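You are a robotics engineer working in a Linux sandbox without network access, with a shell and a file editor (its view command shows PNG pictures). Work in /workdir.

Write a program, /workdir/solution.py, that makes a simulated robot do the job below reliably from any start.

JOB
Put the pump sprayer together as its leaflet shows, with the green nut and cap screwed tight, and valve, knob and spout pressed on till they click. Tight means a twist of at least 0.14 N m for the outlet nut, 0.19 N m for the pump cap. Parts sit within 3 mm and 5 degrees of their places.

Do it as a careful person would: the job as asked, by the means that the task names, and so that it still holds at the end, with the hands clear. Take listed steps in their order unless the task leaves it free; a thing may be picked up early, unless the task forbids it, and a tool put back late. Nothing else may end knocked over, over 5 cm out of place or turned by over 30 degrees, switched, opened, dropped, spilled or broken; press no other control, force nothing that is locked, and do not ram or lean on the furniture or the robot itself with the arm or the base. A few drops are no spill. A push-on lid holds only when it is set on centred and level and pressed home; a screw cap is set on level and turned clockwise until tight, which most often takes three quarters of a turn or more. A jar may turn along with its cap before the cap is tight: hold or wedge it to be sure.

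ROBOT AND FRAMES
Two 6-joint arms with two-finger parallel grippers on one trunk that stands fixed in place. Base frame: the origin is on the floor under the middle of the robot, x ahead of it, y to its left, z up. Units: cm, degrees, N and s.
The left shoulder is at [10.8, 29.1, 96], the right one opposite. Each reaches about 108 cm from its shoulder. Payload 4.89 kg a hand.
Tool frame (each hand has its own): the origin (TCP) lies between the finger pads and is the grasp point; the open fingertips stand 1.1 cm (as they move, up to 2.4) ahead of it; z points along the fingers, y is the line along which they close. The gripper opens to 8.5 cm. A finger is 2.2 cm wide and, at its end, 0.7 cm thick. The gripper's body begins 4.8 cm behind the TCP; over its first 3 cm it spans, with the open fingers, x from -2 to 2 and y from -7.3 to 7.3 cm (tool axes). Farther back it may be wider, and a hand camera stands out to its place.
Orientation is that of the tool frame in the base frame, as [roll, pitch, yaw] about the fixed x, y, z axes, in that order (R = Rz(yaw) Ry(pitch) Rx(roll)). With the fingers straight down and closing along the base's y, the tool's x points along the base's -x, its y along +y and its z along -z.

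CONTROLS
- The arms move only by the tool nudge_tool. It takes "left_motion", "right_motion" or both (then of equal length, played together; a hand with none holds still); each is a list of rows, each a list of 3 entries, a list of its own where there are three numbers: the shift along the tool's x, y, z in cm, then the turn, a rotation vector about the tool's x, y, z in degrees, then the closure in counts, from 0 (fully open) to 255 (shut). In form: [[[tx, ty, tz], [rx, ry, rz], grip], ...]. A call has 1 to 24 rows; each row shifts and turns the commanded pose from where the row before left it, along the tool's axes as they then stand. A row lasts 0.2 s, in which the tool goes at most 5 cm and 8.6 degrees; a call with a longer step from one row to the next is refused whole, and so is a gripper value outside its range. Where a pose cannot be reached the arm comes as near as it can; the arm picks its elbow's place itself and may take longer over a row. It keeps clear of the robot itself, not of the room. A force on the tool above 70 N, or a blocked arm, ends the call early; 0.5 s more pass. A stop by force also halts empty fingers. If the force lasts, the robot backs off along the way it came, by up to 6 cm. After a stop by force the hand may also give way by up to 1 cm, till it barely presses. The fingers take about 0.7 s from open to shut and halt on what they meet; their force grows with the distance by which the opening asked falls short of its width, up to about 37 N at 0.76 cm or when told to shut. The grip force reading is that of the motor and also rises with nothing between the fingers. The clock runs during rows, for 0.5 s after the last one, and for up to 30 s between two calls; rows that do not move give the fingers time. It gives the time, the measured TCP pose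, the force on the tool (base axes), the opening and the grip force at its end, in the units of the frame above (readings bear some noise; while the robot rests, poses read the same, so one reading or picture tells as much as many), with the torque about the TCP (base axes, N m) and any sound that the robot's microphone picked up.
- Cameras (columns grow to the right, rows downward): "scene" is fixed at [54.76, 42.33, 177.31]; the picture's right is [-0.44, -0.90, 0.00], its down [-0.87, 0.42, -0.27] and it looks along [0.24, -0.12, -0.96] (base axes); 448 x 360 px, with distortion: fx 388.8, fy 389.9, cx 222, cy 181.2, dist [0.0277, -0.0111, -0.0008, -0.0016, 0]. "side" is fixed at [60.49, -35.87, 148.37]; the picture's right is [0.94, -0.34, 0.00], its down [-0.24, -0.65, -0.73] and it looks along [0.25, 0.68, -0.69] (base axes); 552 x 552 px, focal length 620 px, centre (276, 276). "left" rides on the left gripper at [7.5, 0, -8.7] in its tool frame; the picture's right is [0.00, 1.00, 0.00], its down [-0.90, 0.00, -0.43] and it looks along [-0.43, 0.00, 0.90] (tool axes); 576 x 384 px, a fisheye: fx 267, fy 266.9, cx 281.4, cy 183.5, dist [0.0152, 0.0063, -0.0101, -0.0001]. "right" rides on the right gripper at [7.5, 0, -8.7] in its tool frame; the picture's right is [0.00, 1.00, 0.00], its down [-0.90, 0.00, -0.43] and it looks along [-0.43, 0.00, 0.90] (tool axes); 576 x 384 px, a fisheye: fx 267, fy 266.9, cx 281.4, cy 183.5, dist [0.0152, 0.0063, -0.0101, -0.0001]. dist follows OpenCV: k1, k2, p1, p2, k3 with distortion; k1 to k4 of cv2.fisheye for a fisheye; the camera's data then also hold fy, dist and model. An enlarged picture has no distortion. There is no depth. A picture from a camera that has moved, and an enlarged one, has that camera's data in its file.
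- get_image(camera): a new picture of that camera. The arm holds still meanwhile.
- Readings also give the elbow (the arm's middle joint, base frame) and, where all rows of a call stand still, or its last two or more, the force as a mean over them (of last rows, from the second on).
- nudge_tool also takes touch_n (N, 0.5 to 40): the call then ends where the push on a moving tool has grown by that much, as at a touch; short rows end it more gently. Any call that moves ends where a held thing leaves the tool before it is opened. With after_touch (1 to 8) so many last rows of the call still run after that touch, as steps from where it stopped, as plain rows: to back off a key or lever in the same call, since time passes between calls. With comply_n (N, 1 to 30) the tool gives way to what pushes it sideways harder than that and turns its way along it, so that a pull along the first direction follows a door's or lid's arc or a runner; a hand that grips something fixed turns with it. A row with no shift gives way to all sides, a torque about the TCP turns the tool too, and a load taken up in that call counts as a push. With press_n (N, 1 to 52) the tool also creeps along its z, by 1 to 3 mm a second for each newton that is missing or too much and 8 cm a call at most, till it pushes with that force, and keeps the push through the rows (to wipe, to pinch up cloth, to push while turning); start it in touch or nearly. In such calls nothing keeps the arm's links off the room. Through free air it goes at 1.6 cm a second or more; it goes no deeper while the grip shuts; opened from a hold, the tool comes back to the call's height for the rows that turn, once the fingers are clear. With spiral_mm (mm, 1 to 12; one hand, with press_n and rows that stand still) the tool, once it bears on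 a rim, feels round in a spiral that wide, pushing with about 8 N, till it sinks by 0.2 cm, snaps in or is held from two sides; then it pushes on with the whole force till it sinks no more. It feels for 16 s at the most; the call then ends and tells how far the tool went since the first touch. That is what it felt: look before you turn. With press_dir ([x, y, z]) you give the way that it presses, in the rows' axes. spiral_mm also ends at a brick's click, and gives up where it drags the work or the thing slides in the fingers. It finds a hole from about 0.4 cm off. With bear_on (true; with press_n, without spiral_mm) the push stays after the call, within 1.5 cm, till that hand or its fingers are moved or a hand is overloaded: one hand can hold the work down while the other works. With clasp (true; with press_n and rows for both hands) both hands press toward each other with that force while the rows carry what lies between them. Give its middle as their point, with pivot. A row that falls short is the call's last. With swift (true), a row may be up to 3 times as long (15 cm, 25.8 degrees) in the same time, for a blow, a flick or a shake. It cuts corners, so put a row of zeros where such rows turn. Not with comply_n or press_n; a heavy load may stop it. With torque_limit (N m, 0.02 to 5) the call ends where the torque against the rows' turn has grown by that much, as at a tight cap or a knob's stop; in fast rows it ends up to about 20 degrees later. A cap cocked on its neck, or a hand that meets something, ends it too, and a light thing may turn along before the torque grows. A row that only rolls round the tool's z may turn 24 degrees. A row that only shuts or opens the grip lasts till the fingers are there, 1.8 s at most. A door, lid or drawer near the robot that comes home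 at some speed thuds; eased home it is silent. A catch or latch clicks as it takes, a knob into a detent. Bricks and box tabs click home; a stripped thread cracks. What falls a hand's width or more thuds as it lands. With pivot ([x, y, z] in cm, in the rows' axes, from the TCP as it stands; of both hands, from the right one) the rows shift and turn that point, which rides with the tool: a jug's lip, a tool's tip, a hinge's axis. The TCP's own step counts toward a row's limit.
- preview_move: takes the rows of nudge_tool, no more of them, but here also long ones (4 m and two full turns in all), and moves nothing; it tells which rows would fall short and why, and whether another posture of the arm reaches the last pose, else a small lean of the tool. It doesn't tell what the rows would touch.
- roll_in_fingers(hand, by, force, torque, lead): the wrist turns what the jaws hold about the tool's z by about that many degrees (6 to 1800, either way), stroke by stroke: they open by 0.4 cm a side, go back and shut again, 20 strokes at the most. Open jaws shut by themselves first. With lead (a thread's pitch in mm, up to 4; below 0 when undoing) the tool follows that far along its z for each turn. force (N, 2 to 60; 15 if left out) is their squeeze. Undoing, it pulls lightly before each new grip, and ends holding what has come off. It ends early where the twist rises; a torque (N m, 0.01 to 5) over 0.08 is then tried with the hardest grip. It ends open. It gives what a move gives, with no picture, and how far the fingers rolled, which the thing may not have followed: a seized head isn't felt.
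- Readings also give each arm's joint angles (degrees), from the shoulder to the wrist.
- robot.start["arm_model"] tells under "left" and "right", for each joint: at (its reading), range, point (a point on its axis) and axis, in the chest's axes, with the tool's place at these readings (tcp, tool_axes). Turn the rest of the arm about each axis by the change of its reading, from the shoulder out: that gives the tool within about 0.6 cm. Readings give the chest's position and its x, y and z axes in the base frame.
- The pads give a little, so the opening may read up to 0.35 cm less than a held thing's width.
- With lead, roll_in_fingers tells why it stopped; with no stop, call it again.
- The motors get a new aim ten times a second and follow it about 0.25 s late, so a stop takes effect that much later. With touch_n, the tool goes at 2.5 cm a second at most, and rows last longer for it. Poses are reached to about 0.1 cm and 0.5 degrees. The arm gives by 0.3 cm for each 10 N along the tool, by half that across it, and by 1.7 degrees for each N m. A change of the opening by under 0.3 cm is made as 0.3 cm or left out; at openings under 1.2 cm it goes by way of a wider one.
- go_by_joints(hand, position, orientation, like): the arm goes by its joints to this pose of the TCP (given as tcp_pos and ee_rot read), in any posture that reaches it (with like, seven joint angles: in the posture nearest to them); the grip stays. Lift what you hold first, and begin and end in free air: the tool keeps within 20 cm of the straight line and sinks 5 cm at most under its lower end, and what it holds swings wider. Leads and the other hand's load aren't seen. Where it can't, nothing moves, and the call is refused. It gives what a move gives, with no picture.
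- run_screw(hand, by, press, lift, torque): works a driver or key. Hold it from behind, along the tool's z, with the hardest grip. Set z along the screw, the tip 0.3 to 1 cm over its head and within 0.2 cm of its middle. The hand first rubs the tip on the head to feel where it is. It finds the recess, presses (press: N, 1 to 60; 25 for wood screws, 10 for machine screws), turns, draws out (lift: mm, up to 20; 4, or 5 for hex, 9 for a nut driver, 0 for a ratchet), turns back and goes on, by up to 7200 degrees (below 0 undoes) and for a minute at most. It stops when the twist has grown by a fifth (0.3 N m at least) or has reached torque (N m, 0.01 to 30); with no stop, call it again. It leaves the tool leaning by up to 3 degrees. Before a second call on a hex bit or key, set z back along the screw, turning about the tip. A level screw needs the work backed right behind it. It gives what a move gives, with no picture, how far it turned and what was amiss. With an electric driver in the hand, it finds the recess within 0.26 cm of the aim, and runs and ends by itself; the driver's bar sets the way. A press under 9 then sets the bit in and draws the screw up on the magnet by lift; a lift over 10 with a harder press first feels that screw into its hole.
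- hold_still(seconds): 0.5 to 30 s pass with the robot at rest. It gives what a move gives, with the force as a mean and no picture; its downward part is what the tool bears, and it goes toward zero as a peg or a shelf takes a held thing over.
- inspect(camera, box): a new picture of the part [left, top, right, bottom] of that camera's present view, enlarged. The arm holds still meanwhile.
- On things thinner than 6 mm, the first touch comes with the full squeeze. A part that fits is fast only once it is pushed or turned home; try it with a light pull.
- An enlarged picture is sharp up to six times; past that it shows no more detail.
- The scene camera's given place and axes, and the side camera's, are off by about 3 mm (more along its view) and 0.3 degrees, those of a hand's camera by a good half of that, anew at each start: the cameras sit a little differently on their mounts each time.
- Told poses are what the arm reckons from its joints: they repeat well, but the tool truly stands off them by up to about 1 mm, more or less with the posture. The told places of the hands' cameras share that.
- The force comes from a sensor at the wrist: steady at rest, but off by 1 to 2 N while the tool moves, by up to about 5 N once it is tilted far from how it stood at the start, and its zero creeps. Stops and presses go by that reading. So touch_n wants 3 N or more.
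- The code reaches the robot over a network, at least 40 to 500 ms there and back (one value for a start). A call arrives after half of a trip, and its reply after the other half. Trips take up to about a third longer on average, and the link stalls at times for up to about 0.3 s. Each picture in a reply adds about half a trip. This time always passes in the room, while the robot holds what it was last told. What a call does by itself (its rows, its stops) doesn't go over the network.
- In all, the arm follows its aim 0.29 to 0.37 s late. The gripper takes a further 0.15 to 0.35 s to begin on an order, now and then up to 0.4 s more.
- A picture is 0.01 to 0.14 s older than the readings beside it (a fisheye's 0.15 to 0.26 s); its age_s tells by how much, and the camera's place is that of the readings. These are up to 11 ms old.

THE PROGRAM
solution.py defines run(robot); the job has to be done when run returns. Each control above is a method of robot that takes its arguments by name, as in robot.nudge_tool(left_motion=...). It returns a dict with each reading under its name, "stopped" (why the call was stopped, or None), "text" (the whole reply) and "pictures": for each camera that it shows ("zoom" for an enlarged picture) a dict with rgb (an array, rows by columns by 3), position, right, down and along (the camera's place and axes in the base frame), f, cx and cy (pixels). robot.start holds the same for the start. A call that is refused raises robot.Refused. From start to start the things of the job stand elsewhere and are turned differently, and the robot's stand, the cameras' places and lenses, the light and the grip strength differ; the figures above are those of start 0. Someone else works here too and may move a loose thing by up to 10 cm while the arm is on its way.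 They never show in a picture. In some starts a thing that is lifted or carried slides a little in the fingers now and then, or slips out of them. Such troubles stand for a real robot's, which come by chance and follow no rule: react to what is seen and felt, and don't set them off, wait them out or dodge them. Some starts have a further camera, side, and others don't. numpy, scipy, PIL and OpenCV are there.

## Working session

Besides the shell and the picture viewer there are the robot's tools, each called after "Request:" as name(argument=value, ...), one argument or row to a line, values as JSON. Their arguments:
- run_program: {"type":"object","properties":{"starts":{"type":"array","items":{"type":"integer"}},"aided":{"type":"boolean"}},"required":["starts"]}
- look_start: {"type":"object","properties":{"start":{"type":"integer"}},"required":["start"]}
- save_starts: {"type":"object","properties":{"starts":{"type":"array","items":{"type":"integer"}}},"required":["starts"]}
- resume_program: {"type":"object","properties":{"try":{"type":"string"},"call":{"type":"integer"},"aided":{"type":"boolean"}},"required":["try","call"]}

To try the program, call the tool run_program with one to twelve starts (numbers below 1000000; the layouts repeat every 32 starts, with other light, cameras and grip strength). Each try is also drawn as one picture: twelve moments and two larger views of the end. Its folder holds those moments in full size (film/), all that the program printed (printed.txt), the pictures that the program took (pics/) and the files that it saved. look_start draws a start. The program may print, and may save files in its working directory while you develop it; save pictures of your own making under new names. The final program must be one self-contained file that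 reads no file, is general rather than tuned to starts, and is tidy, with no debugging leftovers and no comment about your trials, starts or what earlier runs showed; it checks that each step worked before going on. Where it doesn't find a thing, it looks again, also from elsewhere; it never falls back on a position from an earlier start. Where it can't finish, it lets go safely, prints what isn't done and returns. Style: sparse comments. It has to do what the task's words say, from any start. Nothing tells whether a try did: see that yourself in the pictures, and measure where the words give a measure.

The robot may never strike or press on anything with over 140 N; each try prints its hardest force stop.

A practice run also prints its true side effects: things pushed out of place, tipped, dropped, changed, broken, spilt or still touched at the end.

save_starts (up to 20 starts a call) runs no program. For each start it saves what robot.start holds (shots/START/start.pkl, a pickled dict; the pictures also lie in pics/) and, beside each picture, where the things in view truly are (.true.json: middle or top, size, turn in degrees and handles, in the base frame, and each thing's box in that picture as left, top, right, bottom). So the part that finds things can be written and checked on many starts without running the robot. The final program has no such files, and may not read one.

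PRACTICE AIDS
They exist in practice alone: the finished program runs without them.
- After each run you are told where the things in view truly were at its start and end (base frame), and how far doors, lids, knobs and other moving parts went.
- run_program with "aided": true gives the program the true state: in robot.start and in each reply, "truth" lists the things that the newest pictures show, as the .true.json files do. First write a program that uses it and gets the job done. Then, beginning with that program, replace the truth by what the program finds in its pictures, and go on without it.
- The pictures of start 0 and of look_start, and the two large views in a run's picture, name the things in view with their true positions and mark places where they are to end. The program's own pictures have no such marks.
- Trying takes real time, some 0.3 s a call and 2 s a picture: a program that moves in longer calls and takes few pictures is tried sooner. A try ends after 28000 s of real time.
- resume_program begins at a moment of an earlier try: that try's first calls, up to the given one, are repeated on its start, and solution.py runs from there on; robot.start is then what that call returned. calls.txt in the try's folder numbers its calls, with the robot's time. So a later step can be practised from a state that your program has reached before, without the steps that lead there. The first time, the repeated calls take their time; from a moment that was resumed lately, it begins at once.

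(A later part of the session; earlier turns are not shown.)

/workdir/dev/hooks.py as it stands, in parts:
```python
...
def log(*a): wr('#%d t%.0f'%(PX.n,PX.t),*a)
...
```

```bash
cd /workdir; cat > dev/ev.sh <<'EOF'
#!/bin/bash
# ev.sh run from lines width
grep -E "DROP|TROUBLE|MAKE ROOM|SLIDE|found|EXAMINE| at \[|done |took|thud" runs/$1/log.txt | awk -v a=$2 '{n=$1; sub(/#/,"",n)} n+0>=a' | sed -E -e 's/ < .*//' -e 's/truth@[0-9]* //' -e 's/PRINT //' -e 's/ d \[.*//' -e 's/ +/ /g' -e 's/^(#[0-9]+) t[0-9]+/\1/' -e 's/ cpu [0-9.]+//' -e 's/nudge_tool: //' -e 's/(took [a-z]+ [0-9.]+ [0-9.]+).*/\1/' | awk '/ done /{print $1,$2,$3; next} /EXAMINE/{printf "%s EX %s ",$4,$5; next} / found /{next} {print}' | cut -c1-${4:-120} | head -${3:-30}
EOF
chmod +x dev/ev.sh; for s in 65 66 70; do echo "== $s"; n=$(grep "DROP ring" runs/043_start$s/log.txt | cut -d' ' -f1 | tr -d '#'); dev/ev.sh 043_start$s $n 13; done; echo == 67;  dev/ev.sh 043_start67 0 70; echo == 77; dev/ev.sh 043_start77 0 22;  grep DROP runs/043_start71/log.txt
```

```text
== 65
#236 DROP ring [85. 32. 88.]
#239 TROUBLE the ring left the fingers
#254 TROUBLE the ring is not seen in its place
#296 Not mounted: ring, barrel, plunger, cap, knob, spout. The reason: the ring is not to be found.
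== 66
#267 DROP ring [75. 41. 88.]
#270 TROUBLE the ring left the fingers
#277 done ring
#285 took barrel 4.03 4.08
#349 TROUBLE the barrel is not seen in its place
#364 TROUBLE the barrel is not seen in its place
v0375_83_barrel EX 0.00 v0388_87_barrel EX 0.34 #388 at [91.48 43.36 76.95] tilt 97 [75.2, 40.7, 81.9] tilt 2 yaw 133.0
v0411_92_barrel EX 0.20 #411 at [93.03 31.59 73.8 ] tilt 87 [75.2, 40.7, 81.9] tilt 2 yaw 133.0
v0424_96_barrel EX 0.37 #424 at [75.77 66.61 73.8 ] tilt 87 [75.2, 40.7, 81.9] tilt 2 yaw 133.0
v0437_00_barrel EX 0.19 #437 at [60.59 27.28 73.8 ] tilt 87 [75.2, 40.7, 81.9] tilt 2 yaw 133.0
v0449_04_barrel EX none v0461_08_barrel EX 0.36 #461 at [87.31 22.16 76.65] tilt 137 [75.2, 40.7, 81.9] tilt 2 yaw 133.0
v0473_12_barrel EX 0.28 #473 at [84.92 23.56 76.76] tilt 178 [75.2, 40.7, 81.9] tilt 2 yaw 133.0
#476 TROUBLE there is no place to look from
== 70
#331 DROP ring [73. 33. 88.]
#334 TROUBLE the ring left the fingers
#349 TROUBLE the ring is not seen in its place
#391 Not mounted: ring, barrel, plunger, cap, knob, spout. The reason: the ring is not to be found.
== 67
#33 took tube 1.66 1.7
#46 done tube
#54 took nut 2.88 2.9
#69 took nut 2.3 2.46
#70 DROP nut [78. 28. 89.]
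#73 TROUBLE the nut left the fingers
#88 TROUBLE the nut is not seen in its place
v0102_24_nut EX 0.67 #102 at [77.96 28.03 84.42] tilt 1 [77.9, 28.0, 84.4] tilt 0 yaw -171.0
v0112_27_nut EX 0.66 #112 at [77.99 28.05 84.41] tilt 1 [77.9, 28.0, 84.4] tilt 0 yaw -171.0
#118 took nut 2.5 2.46
#198 done nut
#206 took valve 2.5 2.5
#220 took valve 2.5 2.5
#237 done valve
#245 took ring 0.83 0.9
#246 DROP ring [72. 34. 93.]
 #247 t426 thud 
 #248 t428 thud 
#249 TROUBLE the ring left the fingers
#264 TROUBLE the ring is not seen in its place
v0276_56_ring EX 0.77 #276 at [64.75 37.74 72.42] tilt 0 [64.7, 37.7, 72.4] tilt 0 yaw 16.0
v0286_59_barrel EX 0.42 #286 at [65.84 36.76 79.42] tilt 155 [44.4, 48.9, 1.8] tilt 87 yaw 79.0
v0286_62_ring EX 0.68 #286 at [64.76 37.75 72.38] tilt 0 [64.7, 37.7, 72.4] tilt 0 yaw 16.0
v0297_66_barrel EX 0.47 #297 at [64.51 39.31 76.97] tilt 153 [44.4, 48.9, 1.8] tilt 87 yaw 79.0
v0310_71_barrel EX 0.46 #310 at [63.93 39.59 77.02] tilt 154 [44.4, 48.9, 1.8] tilt 87 yaw 79.0
v0310_74_ring EX 0.70 #310 at [64.76 37.73 72.41] tilt 0 [64.7, 37.7, 72.4] tilt 0 yaw 16.0
v0322_78_barrel EX 0.40 #322 at [103.8 41.52 79.8 ] tilt 123 [44.4, 48.9, 1.8] tilt 87 yaw 79.0
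v0334_82_barrel EX 0.44 #334 at [65.35 36.64 77.04] tilt 155 [44.4, 48.9, 1.8] tilt 87 yaw 79.0
v0353_86_barrel EX 0.44 #353 at [66.34 36.1 76.88] tilt 152 [44.4, 48.9, 1.8] tilt 87 yaw 79.0
v0368_91_barrel EX 0.33 #368 at [71.06 17.42 78.39] tilt 164 [44.4, 48.9, 1.8] tilt 87 yaw 79.0
v0380_95_barrel EX 0.49 #380 at [80.12 41.19 73.8 ] tilt 87 [44.4, 48.9, 1.8] tilt 87 yaw 79.0
#389 SLIDE TANK barrel True [76.04 29.14] [78.7, 27.5, 78.5] tilt 0 yaw -31.0
#389 MAKE ROOM barrel True
v0403_01_barrel EX 0.40 #403 at [78.85 41.41 76.95] tilt 180 [44.4, 48.9, 1.8] tilt 87 yaw 79.0
v0415_05_barrel EX 0.42 #415 at [75.2 56.59 75.01] tilt 95 [44.4, 48.9, 1.8] tilt 87 yaw 79.0
v0427_09_barrel EX 0.43 #427 at [81.04 52.97 77.09] tilt 127 [44.4, 48.9, 1.8] tilt 87 yaw 79.0
v0446_13_barrel EX 0.40 #446 at [67. 36.29 76.5 ] tilt 141 [44.4, 48.9, 1.8] tilt 87 yaw 79.0
v0461_18_barrel EX 0.15 #461 at [83.23 27.04 73.8 ] tilt 87 [44.4, 48.9, 1.8] tilt 87 yaw 79.0
v0473_22_barrel EX 0.38 #473 at [66.56 36.07 73.8 ] tilt 87 [44.4, 48.9, 1.8] tilt 87 yaw 79.0
v0489_27_barrel EX 0.38 #489 at [97.1 58.19 75.08] tilt 107 [44.4, 48.9, 1.8] tilt 87 yaw 79.0
v0501_31_barrel EX 0.00 v0514_35_barrel EX 0.28 #514 at [64.42 -1.71 76.39] tilt 167 [44.4, 48.9, 1.8] tilt 87 yaw 79.0
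v0526_39_barrel EX 0.00 #536 TROUBLE the barrel was missed
v0549_43_barrel EX 0.52 #549 at [64.25 39.36 77. ] tilt 153 [44.4, 48.9, 1.8] tilt 87 yaw 79.0
v0549_46_ring EX 0.69 #549 at [64.76 37.73 72.39] tilt 0 [64.7, 37.7, 72.4] tilt 0 yaw 16.0
v0558_49_barrel EX 0.43 #558 at [66.21 36.56 76.77] tilt 156 [44.4, 48.9, 1.8] tilt 87 yaw 79.0
v0558_52_ring EX 0.72 #558 at [64.75 37.74 72.41] tilt 0 [64.7, 37.7, 72.4] tilt 0 yaw 16.0
v0569_56_barrel EX 0.41 #569 at [73.85 41.22 76.27] tilt 99 [44.4, 48.9, 1.8] tilt 87 yaw 79.0
v0581_60_barrel EX 0.38 #581 at [63.84 34.99 76.54] tilt 141 [44.4, 48.9, 1.8] tilt 87 yaw 79.0
v0600_64_barrel EX 0.25 #600 at [73.91 21.17 77.71] tilt 153 [44.4, 48.9, 1.8] tilt 87 yaw 79.0
v0612_68_barrel EX 0.47 #612 at [81.03 52.56 76.71] tilt 123 [44.4, 48.9, 1.8] tilt 87 yaw 79.0
#612 SLIDE TANK barrel False [76.04 29.14] [78.7, 27.5, 78.5] tilt 0 yaw -31.0
#612 MAKE ROOM barrel False
#612 TROUBLE there is no room to take the barrel
v0624_71_ring EX 0.74 #624 at [64.73 37.72 72.42] tilt 0 [64.7, 37.7, 72.4] tilt 0 yaw 16.0
#630 took ring 0.9 0.9
#642 done ring
v0651_78_barrel EX 0.00 v0662_82_barrel EX 0.42 #662 at [91.37 56.5 73.8 ] tilt 87 [44.4, 48.9, 1.8] tilt 87 yaw 79.0
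v0675_86_barrel EX 0.29 #675 at [79.54 56.66 74.85] tilt 109 [44.4, 48.9, 1.8] tilt 87 yaw 79.0
v0695_90_barrel EX 0.31 #695 at [64.48 -1.82 76.42] tilt 168 [44.4, 48.9, 1.8] tilt 87 yaw 79.0
v0707_94_barrel EX 0.00 v0720_98_barrel EX 0.46 #720 at [90.8 52.79 76.73] tilt 105 [44.4, 48.9, 1.8] tilt 87 yaw 79.0
#720 SLIDE TANK barrel False [76.12 29.12] [78.7, 27.5, 78.5] tilt 0 yaw -31.0
#728 took plunger 1.22 1.2
#730 DROP plunger [70. 50. 84.]
 #731 t1660 thud 
#733 TROUBLE the plunger left the fingers
v0745_03_barrel EX 0.40 #745 at [90.51 55.5 73.8 ] tilt 87 [44.4, 48.9, 1.8] tilt 87 yaw 79.0
v0759_08_barrel EX 0.42 #759 at [92.29 56.33 73.8 ] tilt 87 [44.4, 48.9, 1.8] tilt 87 yaw 79.0
v0778_12_barrel EX 0.30 #778 at [64.4 -1.77 76.68] tilt 167 [44.4, 48.9, 1.8] tilt 87 yaw 79.0
v0790_16_barrel EX 0.37 #790 at [84.05 32.85 76.96] tilt 180 [44.4, 48.9, 1.8] tilt 87 yaw 79.0
v0802_20_barrel EX 0.38 #802 at [69.11 44.48 76.95] tilt 151 [44.4, 48.9, 1.8] tilt 87 yaw 79.0
== 77
#33 took tube 1.68 1.7
#34 DROP tube [82. 38. 85.]
 #35 t73 thud 
#37 TROUBLE the tube left the fingers
#52 TROUBLE the tube is not seen in its place
v0063_16_tube EX 0.76 #63 at [71.62 27.16 72.61] tilt 88 [71.5, 27.2, 72.6] tilt 88 yaw 129.0
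v0072_19_tube EX 0.68 #72 at [71.58 27.15 72.62] tilt 88 [71.5, 27.2, 72.6] tilt 88 yaw 129.0
#80 took ring 0.84 0.9
#87 MAKE ROOM tube True
v0096_24_tube EX 0.74 #96 at [71.6 27.17 72.61] tilt 88 [71.5, 27.2, 72.6] tilt 88 yaw 129.0
#104 took cap 5.04 5.18
#105 DROP cap [65. 29. 78.]
#108 TROUBLE the cap left the fingers
v0124_30_tube EX 0.68 #124 at [71.3 27.45 72.65] tilt 87 [71.3, 27.5, 72.6] tilt 88 yaw 130.0
#128 TROUBLE the fingers met something on their way to the tube
v0140_33_tube EX 0.63 #140 at [71.3 27.43 72.63] tilt 88 [71.3, 27.5, 72.6] tilt 88 yaw 130.0
#145 TROUBLE the fingers met something on their way to the tube
v0157_36_tube EX 0.63 #157 at [71.32 27.43 72.63] tilt 87 [71.3, 27.5, 72.6] tilt 88 yaw 130.0
#163 took tube 1.01 1.0
v0179_40_tube EX 0.86 #179 at [69.46 37.03 72.63] tilt 88 [69.4, 37.1, 72.6] tilt 88 yaw 179.0
#184 TROUBLE the fingers met something on their way to the tube
v0196_43_tube EX 0.82 #196 at [69.47 37.04 72.66] tilt 88 [69.4, 37.1, 72.6] tilt 88 yaw 179.0
#34 t66 PRINT DROP tube [71. 41. 83.]
#88 t178 PRINT DROP nut [ 66.  34. 105.]
#337 t620 PRINT DROP barrel [82. 37. 88.]
#603 t1112 PRINT DROP knob [86. 22. 94.]
```

```bash
cd /workdir && wc -l src/*.py && cat src/01_base.py src/02_shapes.py
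```

```text
   124 src/01_base.py
   204 src/02_shapes.py
   308 src/03_vision.py
   199 src/04_arm.py
   263 src/05_scene.py
    68 src/06_eyes.py
   336 src/07_hand.py
   415 src/08_job.py
   234 src/09_steps.py
  2151 total
"""Puts the pump sprayer together in the order of its leaflet.

Things are found by fitting their known shapes to pictures: roughly from the scene
camera, finely from the working hand's camera, which is first calibrated on the tank.
Lengths are in cm, angles in degrees, and poses are 4 x 4 matrices in the base frame.
"""
import functools
import itertools
from collections import namedtuple
from contextlib import suppress

import cv2
import numpy as np
from scipy.ndimage import gaussian_filter1d, map_coordinates
from scipy.optimize import least_squares
from scipy.spatial.transform import Rotation

TABLE_Z = 72.0
X, Y, Z = np.eye(3)
HOME = np.eye(4)
inv = np.linalg.inv
norm = np.linalg.norm


class Trouble(Exception):
    """A step went wrong, and may be tried again."""


class NoWay(Trouble):
    """The hand can't get to a place."""


class Lost(Exception):
    """The job can't go on."""


# ---------------------------------------------------------------- geometry

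def unit(v):
    v = np.asarray(v, float)
    return v / np.maximum(norm(v, axis=-1, keepdims=True), 1e-12)


def pose_of(position, rotation=np.eye(3)):
    pose = np.eye(4)
    pose[:3, :3], pose[:3, 3] = rotation, position
    return pose


def shift(x, y=None, z=None):
    return pose_of(x if y is None else (x, y, z))


def turn(axis, degrees, about=(0, 0, 0)):
    rotation = cv2.Rodrigues(unit(axis) * np.radians(degrees))[0]
    return pose_of(about - rotation @ np.asarray(about, float), rotation)


def twist(move):
    """The pose for a shift and a rotation vector in degrees."""
    return pose_of(move[:3], cv2.Rodrigues(np.radians(move[3:]))[0])


def frame(position, z, x):
    z = unit(z)
    x = unit(x - z * np.dot(x, z))
    return pose_of(position, np.column_stack([x, np.cross(z, x), z]))


def standing(x, y, yaw=0.0, z=TABLE_Z):
    return shift(x, y, z) @ turn(Z, yaw)


def apply(pose, points):
    return np.asarray(points, float) @ pose[:3, :3].T + pose[:3, 3]


def apply_each(poses, points):
    return points @ poses[:, :3, :3].transpose(0, 2, 1) + poses[:, None, :3, 3]


def angle(u, v):
    return np.degrees(np.arccos(np.clip(np.sum(unit(u) * unit(v), axis=-1), -1, 1)))


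def wrap(degrees):
    return (degrees + 180) % 360 - 180


def heading(v):
    return np.degrees(np.arctan2(v[1], v[0]))


def level(degrees):
    return np.array([np.cos(np.radians(degrees)), np.sin(np.radians(degrees)), 0.0])


def rotation_between(a, b):
    """The rotation vector from pose a to pose b, in a's axes."""
    return Rotation.from_matrix(a[:3, :3].T @ b[:3, :3]).as_rotvec(degrees=True)


def distance(a, b):
    return norm(a[:3, 3] - b[:3, 3])


def near(a, b, length, degrees):
    return distance(a, b) < length and norm(rotation_between(a, b)) < degrees


def straight(a, b, step=4.5):
    """Evenly spaced poses on the straight way from a to b, without a itself."""
    way, spin = b[:3, 3] - a[:3, 3], rotation_between(a, b)
    count = int(max(norm(way) / step, norm(spin) / 8.3)) + 1
    return [shift(way * s) @ a @ twist(np.r_[0, 0, 0, spin * s])
            for s in np.arange(1, count + 1) / count]


def through(poses, step=4.5):
    return [pose for a, b in zip(poses, poses[1:]) for pose in straight(a, b, step)]


def ramp(value, low, high):
    return np.clip((value - low) / (high - low), 0, 1)


# ---------------------------------------------------------------- shapes

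def circle(radius, z, count=48):
    a = np.arange(count) * 2 * np.pi / count
    return np.stack([radius * np.cos(a), radius * np.sin(a), np.full(count, z)], 1)


class Shape:
    """Convex hulls and rims that show in pictures; boxes and rods that are in the way.

    Each hull and rim has a cue: a colour, 'dark' or 'light' against its
    surroundings, or 'edge' for any contrast.
    """

    def __init__(self):
        self.hulls, self.rims, self.solids, self.members = [], [], [], []

    def lathe(self, cue, *profile, at=HOME):
        for (r0, z0), (r1, z1) in zip(profile, profile[1:]):
            if z1 > z0:
                self.hulls.append((cue, apply(at, np.vstack([circle(r0, z0), circle(r1, z1)]))))
                self.rod(max(r0, r1), z0, z1, at)
        return self

    def rod(self, radius, z0, z1, at=HOME):
        half = np.array([radius, radius, (z1 - z0) / 2])
        self.solids.append((True, at @ shift(0, 0, (z0 + z1) / 2), half))
        return self

    def box(self, cue, xs, ys, zs, at=HOME):
        corners = np.array(list(itertools.product(xs, ys, zs)), float)
        if cue:
            self.hulls.append((cue, apply(at, corners)))
        self.solids.append((False, at @ shift(corners.mean(0)), np.ptp(corners, axis=0) / 2))
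        return self

    def rim(self, cue, radius, z, at=HOME):
        self.rims.append((cue, apply(at, circle(radius, z)), at[:3, 2]))
        return self

    def add(self, other, at=HOME):
        self.members.append((other, at))
        self.hulls += [(cue, apply(at, points)) for cue, points in other.hulls]
        self.rims += [(cue, apply(at, points), at[:3, :3] @ up) for cue, points, up in other.rims]
        self.solids += [(is_rod, at @ pose, half) for is_rod, pose, half in other.solids]
        return self

    @property
    def corners(self):
        return np.vstack([points for _, points in self.hulls])

    @property
    def middle(self):
        corners = self.corners
        return (corners.min(0) + corners.max(0)) / 2

    @property
    def extent(self):
        return norm(self.corners - self.middle, axis=1).max()

    def lowest(self, pose):
        return apply(pose, self.corners)[:, 2].min()

    def coloured(self, cue):
        """The corners of the hulls with that cue, or else all corners."""
        return np.vstack([points for own, points in self.hulls if own == cue] or [self.corners])

    def skin(self, spacing):
        """Points all over the solids."""
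        points = []
        for is_rod, pose, half in self.solids:
            lines = [np.linspace(-h, h, int(np.ceil(2 * h / spacing)) + 1) for h in half]
            grid = np.array(list(itertools.product(*lines)))
            grid = grid[(np.abs(grid) > half - 1e-6).any(1)]
            if is_rod:
                grid[:, :2] = unit(grid[:, :2]) * np.abs(grid[:, :2]).max(1, keepdims=True)
            points.append(apply(pose, grid))
        return np.vstack(points)

    def gap(self, points):
        """The signed distance from each point to the nearest solid."""
        flat = np.reshape(points, (-1, 3))
        best = np.full(len(flat), 99.0)
        for is_rod, pose, half in self.solids:
            x, y, z = np.abs(pose[:3, :3].T @ (flat - pose[:3, 3]).T)
            if is_rod:
                out = np.array([np.sqrt(x * x + y * y) - half[0], z - half[2]])
            else:
                out = np.array([x, y, z]) - half[:, None]
            outside = np.sqrt((np.maximum(out, 0) ** 2).sum(0))
            best = np.minimum(best, outside + np.minimum(out.max(0), 0))
        return best.reshape(np.shape(points)[:-1])

    def in_sight(self, eye, points, grow):
        """The solids that come near the bundle of sight lines to these points."""
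        if len(self.solids) < 4 or not len(points):
            return self.solids
        offsets = np.array([pose[:3, 3] for _, pose, _ in self.solids]) - eye
        sizes = norm(np.array([half for *_, half in self.solids]) + grow, axis=1) / norm(offsets, axis=1)
        axis = points.mean(0) - eye
        apart = angle(offsets, axis) - angle(points - eye, axis).max()
        return itertools.compress(self.solids, (sizes > 1) | (np.sin(np.radians(np.minimum(apart, 90))) < sizes))

    def crossed(self, eye, points, grow=0.0, until=1.0):
        """Whether the sight line to each point meets a solid before that share of its length."""
        hit = np.zeros(len(points), bool)
        for is_rod, pose, half in self.in_sight(eye, points, grow):
            start = (eye - pose[:3, 3]) @ pose[:3, :3]
            way = (points - eye) @ pose[:3, :3] + 1e-9
            size = half + grow
            ends = np.sort([(-size - start) / way, (size - start) / way], axis=0)
            first, last = ends[0].max(1), ends[1].min(1)
            if is_rod:
                a, b = (way[:, :2] ** 2).sum(1), way[:, :2] @ start[:2]
                root = b * b - a * (start[:2] @ start[:2] - size[0] ** 2)
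                spread = np.sqrt(np.maximum(root, 0))
                first = np.maximum(first, (-b - spread) / a)
                last = np.minimum(last, (-b + spread) / a)
            hit |= (first < last) & (first < until) & (last > 0)
        return hit


def ring_shape():
    shape = Shape()
    section = (2.81, 0), (2.81, 0.8), (2.28, 0.8), (2.16, 0.65), (2.16, 0.15), (2.28, 0)
    loops = [circle(r, z, 24) for r, z in section]
    for i in range(24):
        shape.hulls.append(('orange', np.vstack([loop[[i - 1, i]] for loop in loops])))
    for i in range(12):
        shape.box(None, (2.15, 2.8), (-0.66, 0.66), (0, 0.8), turn(Z, 30 * i))
    return shape


def tank_shape():
    shape = Shape().lathe('light', (5.9, 0), (6.2, 0.3), (6.2, 9.3), (5.6, 10.4))
    shape.rim('edge', 5.6, 10.4)
    shape.lathe('light', (2.05, 10.4), (2.05, 13.0)).rim('light', 2.05, 13.0)
    shape.rim('dark', 1.6, 12.9)
    for boss in (OUTLET, VALVE_BOSS):
        shape.lathe('light', (0.9, 10.4), (0.9, 12.0), at=boss).rim('light', 0.9, 12.0, boss)
        shape.rim('dark', 0.5, 11.9, boss)
    bends = np.array([(5.5, 0, 8.1), (9.4, 0, 8.1), (11.0, 0, 6.6), (11.0, 0, 3.7), (9.4, 0, 2.2),
                      (5.5, 0, 2.2)])
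    for a, b in zip(bends, bends[1:]):
        shape.lathe('light', (1.15, -0.4), (1.15, norm(b - a) + 0.4), at=frame(a, b - a, Y))
    return shape


def block_shape():
    shape = Shape().box('wood', (-3.2, 3.2), (-9.75, 9.75), (0, 7.5))
    for hole, radius in ((TUBE_HOLE, 0.55), (PLUNGER_HOLE, 1.27), (BARREL_HOLE, 1.65)):
        shape.rim('dark', radius, 7.5, hole)
    return shape


def leaflet_shape():
    lean = turn(Y, 27.5)
    shape = Shape().box('light', (0, 0.2), (-21, 21), (0, 29.6), lean)
    return shape.box(None, (0, 5), (-21, 21), (3, 28), lean).box(None, (0, 19), (-21, 21), (0, 1))


def table_shape():
    """The wall stands along the table's left edge, and a cluttered bench on its right."""
    shape = Shape().box(None, (-33.5, 33.5), (-34, 34), (-4, 0))
    shape.hulls.append(('edge', np.array([[x, y, 0.0] for x in (-33.5, 33.5) for y in (-34, 34)])))
    shape.box(None, (-200, 200), (34.6, 60), (-72, 200))
    shape.box(None, (-25, 60), (-130, -35), (-72, 1)).box(None, (0, 60), (-130, -40), (0, 12))
    return shape.box(None, (-27, 60), (-130, -48), (0, 28))


TABLE_HALF = (33.5, 34.0)
OUTLET, VALVE_BOSS = shift(-4.6, 0, 0), shift(0, -4.6, 0)
TUBE_HOLE, PLUNGER_HOLE, BARREL_HOLE = shift(0, -6.25, 0), shift(0, 0.2, 0), shift(0, 6.9, 0)
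NOZZLE = shift(0, 0, 2.73) @ turn(Y, 76)

SHAPES = {
    'table': table_shape(),
    'leaflet': leaflet_shape(),
    'block': block_shape(),
    'tank': tank_shape(),
    'rest': Shape().lathe('wood', (2.79, 0), (2.79, 0.57), (1.2, 0.57), (1.2, 2.4))
                   .rim('edge', 1.2, 2.4).rim('dark', 0.51, 2.3),
    'tube': Shape().lathe('blue', (0.24, 0), (0.39, 0.25), (0.39, 1.6), (0.3, 1.8), (0.3, 10.0),
                          (0.43, 10.3), (0.43, 10.8), (0.85, 10.8), (0.85, 11.7), (0.75, 11.8)),
    'nut': Shape().lathe('green', (1.45, 0), (1.45, 2.35), (1.23, 2.35), (1.23, 3.96))
                  .rim('edge', 0.55, 3.96),
    'valve': Shape().lathe('red', (1.25, 0), (1.25, 1.8), (0.6, 1.8), (0.6, 2.57), (0.95, 2.57),
                           (0.95, 3.05), (0.81, 3.2)),
    'ring': ring_shape(),
    'barrel': Shape().lathe('edge', (1.2, 0), (1.52, 0.4), (1.52, 9.0), (2.04, 9.0), (2.04, 9.9))
                     .rim('edge', 2.04, 9.9).rim('dark', 1.2, 9.8),
    'plunger': Shape().lathe('dark', (1.15, 0), (1.15, 1.0))
                      .lathe('edge', (0.6, 1.0), (0.6, 13.4), (0.44, 13.7)).rim('edge', 0.44, 13.7),
    'cap': Shape().lathe('green', (2.59, 0), (2.59, 3.1)).rim('edge', 2.59, 3.1).rim('edge', 0.65, 3.05)
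                  .rim('edge', 2.59, 0, turn(X, 180)).rim('dark', 2.1, 0, turn(X, 180)),
    'knob': Shape().lathe('yellow', (1.38, 0), (1.38, 1.76), (2.09, 1.76), (2.09, 2.57), (1.4, 3.0)),
    'spout': Shape().lathe('dark', (0.26, 0), (0.45, 0.36), (0.45, 1.4), (1.04, 1.4), (1.04, 3.56),
                           (0.93, 3.73))
                    .lathe('green', (0.58, 3.73), (0.58, 4.0))
                    .lathe('dark', (0.44, 0.6), (0.44, 2.4), at=NOZZLE)
                    .lathe('brass', (0.6, 2.4), (0.6, 3.27), (0.29, 3.77), at=NOZZLE),
}
```

```bash
cd /workdir && cat src/03_vision.py
```

```text
# ---------------------------------------------------------------- vision

# hue, its tolerance, and the saturation from which a colour counts
COLOURS = {'green': (121, 28, 0.16), 'yellow': (53, 9, 0.35), 'orange': (21, 9, 0.3),
           'red': (2, 10, 0.25), 'blue': (214, 25, 0.2), 'wood': (36, 10, 0.25),
           'brass': (42, 14, 0.35)}

Outline = namedtuple('Outline', 'points pixels normals cues share')
Fit = namedtuple('Fit', 'pose score')
NO_FIT = Fit(None, 0.0)


def cue_map(cue, rgb):
    """An image that is higher inside what has this cue than around it."""
    if cue in COLOURS:
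        hue, tolerance, least = COLOURS[cue]
        hues, saturation, value = cv2.split(cv2.cvtColor(np.maximum(rgb, 0), cv2.COLOR_RGB2HSV))
        saturation = saturation * value / (value + 8)
        return (ramp(np.abs(wrap(hues - hue)), 1.3 * tolerance, 0.7 * tolerance)
                * ramp(saturation, 0.6 * least, least + 0.25))[..., None]
    if cue == 'edge':
        return np.log(np.maximum(rgb, 0) + 6) * 1.5
    light = np.log(np.maximum(rgb.mean(-1, keepdims=True), 0) + 6)
    return light * 2 if cue == 'light' else -light


def stitch(tiles):
    """One picture of enlarged ones that overlap, with their exposures evened out."""
    focal = tiles[0]['f']
    warps = [np.array([[1, 0, -t['cx']], [0, 1, -t['cy']]]) * focal / t['f'] for t in tiles]
    low = np.min([warp[:, 2] for warp in warps], 0)
    high = np.max([warp @ [*t['rgb'].shape[1::-1], 1] for warp, t in zip(warps, tiles)], 0)
    width, height = (high - low).astype(int)
    whole, filled = np.zeros((height, width, 3), np.float32), np.zeros((height, width), bool)
    for warp, tile in zip(warps, tiles):
        warp[:, 2] -= low
        padded = np.dstack([tile['rgb'], np.ones(tile['rgb'].shape[:2])]).astype(np.float32)
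        placed = cv2.warpAffine(padded, warp, (width, height))
        rgb, covered = placed[..., :3], placed[..., 3] > 0.99
        shared = covered & filled
        if shared.any():
            rgb = rgb * whole[shared].mean() / rgb[shared].mean()
        whole[covered & ~filled] = rgb[covered & ~filled]
        filled |= covered
    return dict(tiles[0], rgb=whole, cx=-low[0], cy=-low[1])


class View:
    """A picture without distortion, with what hides things in it."""

    def __init__(self, picture, white=1.0, mount=np.zeros(6)):
        self.rgb = (picture['rgb'] / white).astype(np.float32)
        self.focal, self.centre = picture['f'], np.array([picture['cx'], picture['cy']])
        self.size = np.array(self.rgb.shape[1::-1])
        self.told = frame(picture['position'], picture['along'], np.array(picture['right']))
        self.pose = self.told @ twist(mount)
        self.robot, self.things, self.margin = Shape(), Shape(), -0.03
        self.cache = {}

    @property
    def eye(self):
        return self.pose[:3, 3]

    def project(self, points):
        local = (points - self.eye) @ self.pose[:3, :3]
        return local[..., :2] / np.maximum(local[..., 2:], 0.5) * self.focal + self.centre

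    def ray(self, pixels):
        flat = (np.asarray(pixels) - self.centre) / self.focal
        return np.concatenate([flat, np.ones_like(flat[..., :1])], -1) @ self.pose[:3, :3].T

    def on_plane(self, pixels, z):
        ray = self.ray(pixels)
        return self.eye + ray * (z - self.eye[2]) / np.minimum(ray[..., 2:], -0.02)

    def scale(self, point):
        """Pixels for each cm at that point."""
        return self.focal / max((point - self.eye) @ self.pose[:3, 2], 0.5)

    def sample(self, pixels):
        return cv2.remap(self.rgb, pixels.astype(np.float32), None, cv2.INTER_LINEAR,
                         borderMode=cv2.BORDER_REPLICATE)

    def shows(self, points):
        pixels = self.project(points)
        inside = ((pixels > 4) & (pixels < self.size - 5)).all(1)
        margin = 0.2 + 0.006 * norm(points.mean(0) - self.eye)
        behind = 1 + 4 / norm(points - self.eye, axis=1)
        return (inside & ~self.robot.crossed(self.eye, points, margin, behind)
                & ~self.things.crossed(self.eye, points, self.margin, 1 - (behind - 1) / 30))

    def slopes(self, cue, step):
        """Gradients of a cue at a coarser resolution, with their strength levelled off."""
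        if (cue, step) not in self.cache:
            small = cv2.GaussianBlur(self.rgb, (0, 0), 0.4 * step)[::step, ::step]
            image = cue_map(cue, np.ascontiguousarray(small))
            slope = np.stack([np.gradient(image, axis=1), np.gradient(image, axis=0)], -1)
            strength = norm(slope, axis=-1)
            slope = np.take_along_axis(slope, strength.argmax(-1)[..., None, None], 2)[:, :, 0]
            self.cache[cue, step] = -slope / (strength.max(-1, keepdims=True) + 0.07)
        return self.cache[cue, step]


def outline(view, shape, pose, count=200):
    """Visible points on a shape's outline and rims, with their outward normals in the picture."""
    if shape.members:
        return joint_outline(view, shape.members, pose, count)
    features = shape.hulls + [(cue, points, up) for cue, points, up in shape.rims
                              if angle(pose[:3, :3] @ up, view.eye - apply(pose, points[0])) < 80]
    loops = []
    for cue, points, *_ in features:
        pixels = view.project(apply(pose, points)).astype(np.float32)
        order = cv2.convexHull(pixels, returnPoints=False)[:, 0]
        loops.append((cue, points[order], pixels[order]))
    starts, ends = (np.vstack([np.roll(loop[1], k, 0) for loop in loops]) for k in (0, -1))
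    tails, heads = (np.vstack([np.roll(loop[2], k, 0) for loop in loops]) for k in (0, -1))
    owner = np.concatenate([np.full(len(loop[1]), i) for i, loop in enumerate(loops)])
    is_telling = np.array([cue == 'brass' or bool(up) and (cue == 'dark' or np.ptp(points[:, 0]) < 1.4)
                           for cue, points, *up in features])
    lengths = norm(heads - tails, axis=1) * np.where(is_telling[owner], 2.5, 1) + 1e-9
    passed = np.cumsum(lengths)
    marks = np.arange(0.1, passed[-1], max(passed[-1] / (4 * count), 1.0))
    edge = np.searchsorted(passed, marks)
    part = 1 - (passed[edge] - marks) / lengths[edge]
    points = starts[edge] + part[:, None] * (ends - starts)[edge]
    normals = unit((heads - tails)[edge][:, ::-1] * [1, -1])
    placed = apply(pose, points)
    pixels = view.project(placed)

    keep = np.ones(len(points), bool)
    is_rim = owner[edge] >= len(shape.hulls)
    probes = pixels + 0.6 * normals
    for _, _, loop in loops[:len(shape.hulls)]:
        within = np.flatnonzero(keep & ~is_rim & ((probes > loop.min(0)) & (probes < loop.max(0))).all(1))
        sides = (np.roll(loop, -1, 0) - loop)[:, ::-1] * [1, -1]
        keep[within] = (probes[within] @ sides.T - (loop * sides).sum(1)).max(1) > 0
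    if is_rim.any():
        keep[is_rim] = ~shape.crossed(apply(inv(pose), view.eye), points[is_rim], -0.13)
    chosen = np.flatnonzero(keep)
    chosen = chosen[np.linspace(0, len(chosen) - 1, min(count, len(chosen))).astype(int)]
    seen = view.shows(placed[chosen])
    chosen = chosen[seen]
    cues = np.array([loop[0] for loop in loops])[owner[edge[chosen]]]
    return Outline(points[chosen], pixels[chosen], normals[chosen], cues, seen.mean())


def joint_outline(view, members, pose, count):
    """The outlines of a thing and of the parts on it, less what they hide of one another."""
    eye, lines = apply(inv(pose), view.eye), []
    for i, (shape, at) in enumerate(members):
        line = outline(view, shape, pose @ at, count // 3 if i else count)
        points, keep = apply(at, line.points), np.ones(len(line.points), bool)
        for other, place in members[:i] + members[i + 1:]:
            keep &= ~other.crossed(apply(inv(place), eye), apply(inv(place), points), -0.03, 0.995)
        lines.append(Outline(points[keep], line.pixels[keep], line.normals[keep], line.cues[keep],
                             line.share))
    return Outline(*map(np.concatenate, list(zip(*lines))[:4]), lines[0].share)


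def find_edges(view, line, reach):
    """For each outline point, how far out along its normal the edge lies, and how clear it is."""
    pitch = max(0.5, reach / 12)
    steps = np.arange(-1 - round(reach / pitch) - 5, round(reach / pitch) + 7) * pitch
    along = line.normals[:, ::-1] * [1, -1]
    strips = line.pixels[:, None] + steps[:, None] * line.normals[:, None]
    profile = sum(view.sample(strips + k * along[:, None]) for k in (-1.2, 0, 1.2)) / 3
    score = np.zeros(profile.shape[:2])
    for cue in set(line.cues):
        rows = line.cues == cue
        slope = -gaussian_filter1d(cue_map(cue, profile[rows]), 1.5, axis=1, order=1)
        score[rows] = np.abs(slope).max(-1) if cue == 'edge' else np.maximum(slope[..., 0], 0)
    score /= score + 0.04
    peak = (score >= np.roll(score, 1, 1)) & (score >= np.roll(score, -1, 1))
    rank = score * peak * np.exp(-0.35 * (steps / reach) ** 2) * (np.abs(steps) <= reach + pitch)
    rows, best = np.arange(len(score)), rank.argmax(1)
    clarity = score[rows, best] * (rank[rows, best] > 0)

    contrast = norm(gaussian_filter1d(profile, 1.5, axis=1, order=1), axis=-1)
    around = np.clip(best[:, None] + np.arange(-3, 4), 1, len(steps) - 2)
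    best = around[rows, contrast[rows[:, None], around].argmax(1)]
    a, b, c = (contrast[rows, best + k] for k in (-1, 0, 1))
    fraction = np.clip(0.5 * (a - c) / np.minimum(a - 2 * b + c, -1e-6), -0.5, 0.5)
    return steps[best] + pitch * fraction, clarity


def refine(views, shape, guess, slack, axes=np.eye(3), reach=0.25):
    """Moves a pose onto the edges. Slack is how far it may be off along and about the axes."""
    pivot = pose_of(apply(guess, shape.middle), axes)
    move, pose = np.zeros(6), guess
    prior = np.diag(1 / np.square(np.asarray(slack, float)))
    for narrowing in (1, 0.7, 0.45, 0.3, 0.15, 0.1, 0.1):
        slopes, offsets, weights, widths, shares = [], [], [], [], []
        for view in views:
            line = outline(view, shape, pose)
            shares.append(line.share)
            if len(line.points) < 8:
                continue
            width = max(1.5, reach * narrowing * view.scale(pivot[:3, 3]))
            offset, clarity = find_edges(view, line, width)
            placed = apply(pose, line.points)
            depth = (placed - view.eye) @ view.pose[:3, 2]
            inward = -((line.pixels - view.centre) * line.normals).sum(1)
            push = np.c_[line.normals * view.focal, inward] / depth[:, None] @ view.pose[:3, :3].T
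            swing = np.radians(np.cross(placed - pivot[:3, 3], push))
            slopes.append(np.c_[push @ axes, swing @ axes])
            offsets.append(offset)
            weights.append(clarity)
            widths.append(np.full(len(offset), width))
        if not slopes:
            return NO_FIT
        slopes = np.vstack(slopes)
        offsets, weights, widths = map(np.concatenate, (offsets, weights, widths))
        step = np.zeros(6)
        for _ in range(4):
            miss = offsets - slopes @ step
            weight = 0.3 * (weights / (1 + (3 * miss / widths) ** 2)) ** 2
            step = np.linalg.solve(slopes.T * weight @ slopes + prior,
                                   slopes.T @ (weight * offsets) - prior @ move)
        move = move + step
        pose = pivot @ twist(move) @ inv(pivot) @ guess
    found = np.abs(offsets - slopes @ step) < max(1.2, 0.035 * view.scale(pivot[:3, 3]))
    return Fit(pose, np.mean(found * ramp(weights, 0.1, 0.4)) * min(1, 0.5 + max(shares)))


def sweep(view, shape, guess, spread, density):
    """Slides a pose's outline over the picture; gives the scores, and the pixels for each step."""
    scale = view.scale(apply(guess, shape.middle))
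    step = max(1, round(scale / density))
    line = outline(view, shape, guess, 110)
    if line.share < 0.2:
        return np.zeros((1, 1)), step
    span = int(min(spread * scale / step, 150)) + 1
    score = np.zeros((2 * span + 1, 2 * span + 1), np.float32)
    for cue in set(line.cues):
        padded = np.pad(view.slopes(cue, step), ((span, span + 1), (span, span + 1), (0, 0)))
        rows = line.cues == cue
        for (u, v), (a, b) in zip(np.round(line.pixels[rows] / step).astype(int), line.normals[rows]):
            window = padded[v:v + len(score), u:u + len(score)]
            agreement = window[..., 0] * a + window[..., 1] * b
            score += np.abs(agreement) if cue == 'edge' else np.maximum(agreement, -0.3)
    return score / len(line.points) * min(1, 0.5 + line.share), step


def match(views, shape, guess, spread, keep_height=True, detail=30):
    """The best score that a pose gets within that spread, and the pose moved there."""
    middle, density = apply(guess, shape.middle), detail / np.clip(shape.extent, 2.7, 20)
    sweeps = [(view, *sweep(view, shape, guess, spread, density)) for view in views]
    if len(views) == 1:
        view, score, step = sweeps[0]
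        cell = np.array(np.unravel_index(score.argmax(), score.shape)[::-1]) - len(score) // 2
        pixel = view.project(middle) + cell * step
        if keep_height:
            moved = view.on_plane(pixel, middle[2])
        else:
            moved = view.eye + view.ray(pixel) * view.focal / view.scale(middle)
        return score.max(), shift(moved - middle) @ guess
    span = int(spread * density) + 1
    steps = np.arange(-span, span + 1) / density
    rises = [0] if keep_height else steps[steps > min(TABLE_Z - shape.lowest(guess), 0) - 0.3]
    moves, total = np.stack(np.meshgrid(steps, steps, rises), -1).reshape(-1, 3), 0
    for view, score, step in sweeps:
        cells = (view.project(middle + moves) - view.project(middle)) / step + len(score) // 2
        total += np.maximum(map_coordinates(score, cells.T[::-1], order=1), 0.2) / len(views)
    return total.max(), shift(moves[total.argmax()]) @ guess


def all_round(view, shape, pose):
    """A factor that is low where only one side of an outline shows, as any edge would fit that."""
    normals = outline(view, shape, pose, 60).normals
    return 1 - 0.4 * ramp(norm(normals.sum(0)) / max(len(normals), 1), 0.45, 0.8)


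def best_of(fits):
    return max(fits, key=lambda fit: fit.score, default=NO_FIT)


def shortlist(views, shape, guesses, spread, keep_height, detail, kept):
    ranked = sorted((match(views, shape, guess, spread, keep_height, detail) for guess in guesses),
                    key=lambda item: -item[0])
    return [pose for score, pose in ranked[:kept] if score > 0.7 * ranked[0][0]]


def locate(views, shape, guesses, spread, slack, axes=np.eye(3), keep_height=True):
    """The best fit of a shape within that spread of any of the guesses."""
    for detail, kept in ((30, 8), (75, 3)):
        guesses = shortlist(views, shape, guesses, spread, keep_height, detail, kept)
        spread = min(spread, 0.12 * shape.extent)
    fits = [refine(views, shape, guess, slack, axes, max(0.25, 0.03 * shape.extent)) for guess in guesses]
    return best_of(Fit(pose, (support + match(views, shape, pose, 0, keep_height, 75)[0]) / 2
                       * max(all_round(view, shape, pose) for view in views))
                   for pose, support in fits if support)


def locate_freely(views, shape, guesses, spread):
    """As locate, for a part that may stand at any slant."""
    def above_table(pose):
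        sight = apply(pose, shape.middle) - views[0].eye
        return shift(sight / sight[2] * max(TABLE_Z - shape.lowest(pose), 0)) @ pose

    slack, keep_height = (1, 1, 0.6, 10, 10, 10), len(views) == 1
    poses = shortlist(views, shape, map(above_table, guesses), spread, keep_height, 16, 20 + len(guesses) // 20)
    for reach in (0.5, 0.3):
        fits = [refine(views, shape, pose, slack, reach=reach) for pose in poses]
        poses = [above_table(fit.pose) for fit in fits if fit.score]
        poses = shortlist(views, shape, poses, 0.3, keep_height, 30, 8 + len(poses) // 5)
    return locate(views, shape, poses, 0.3, slack, keep_height=keep_height)
```

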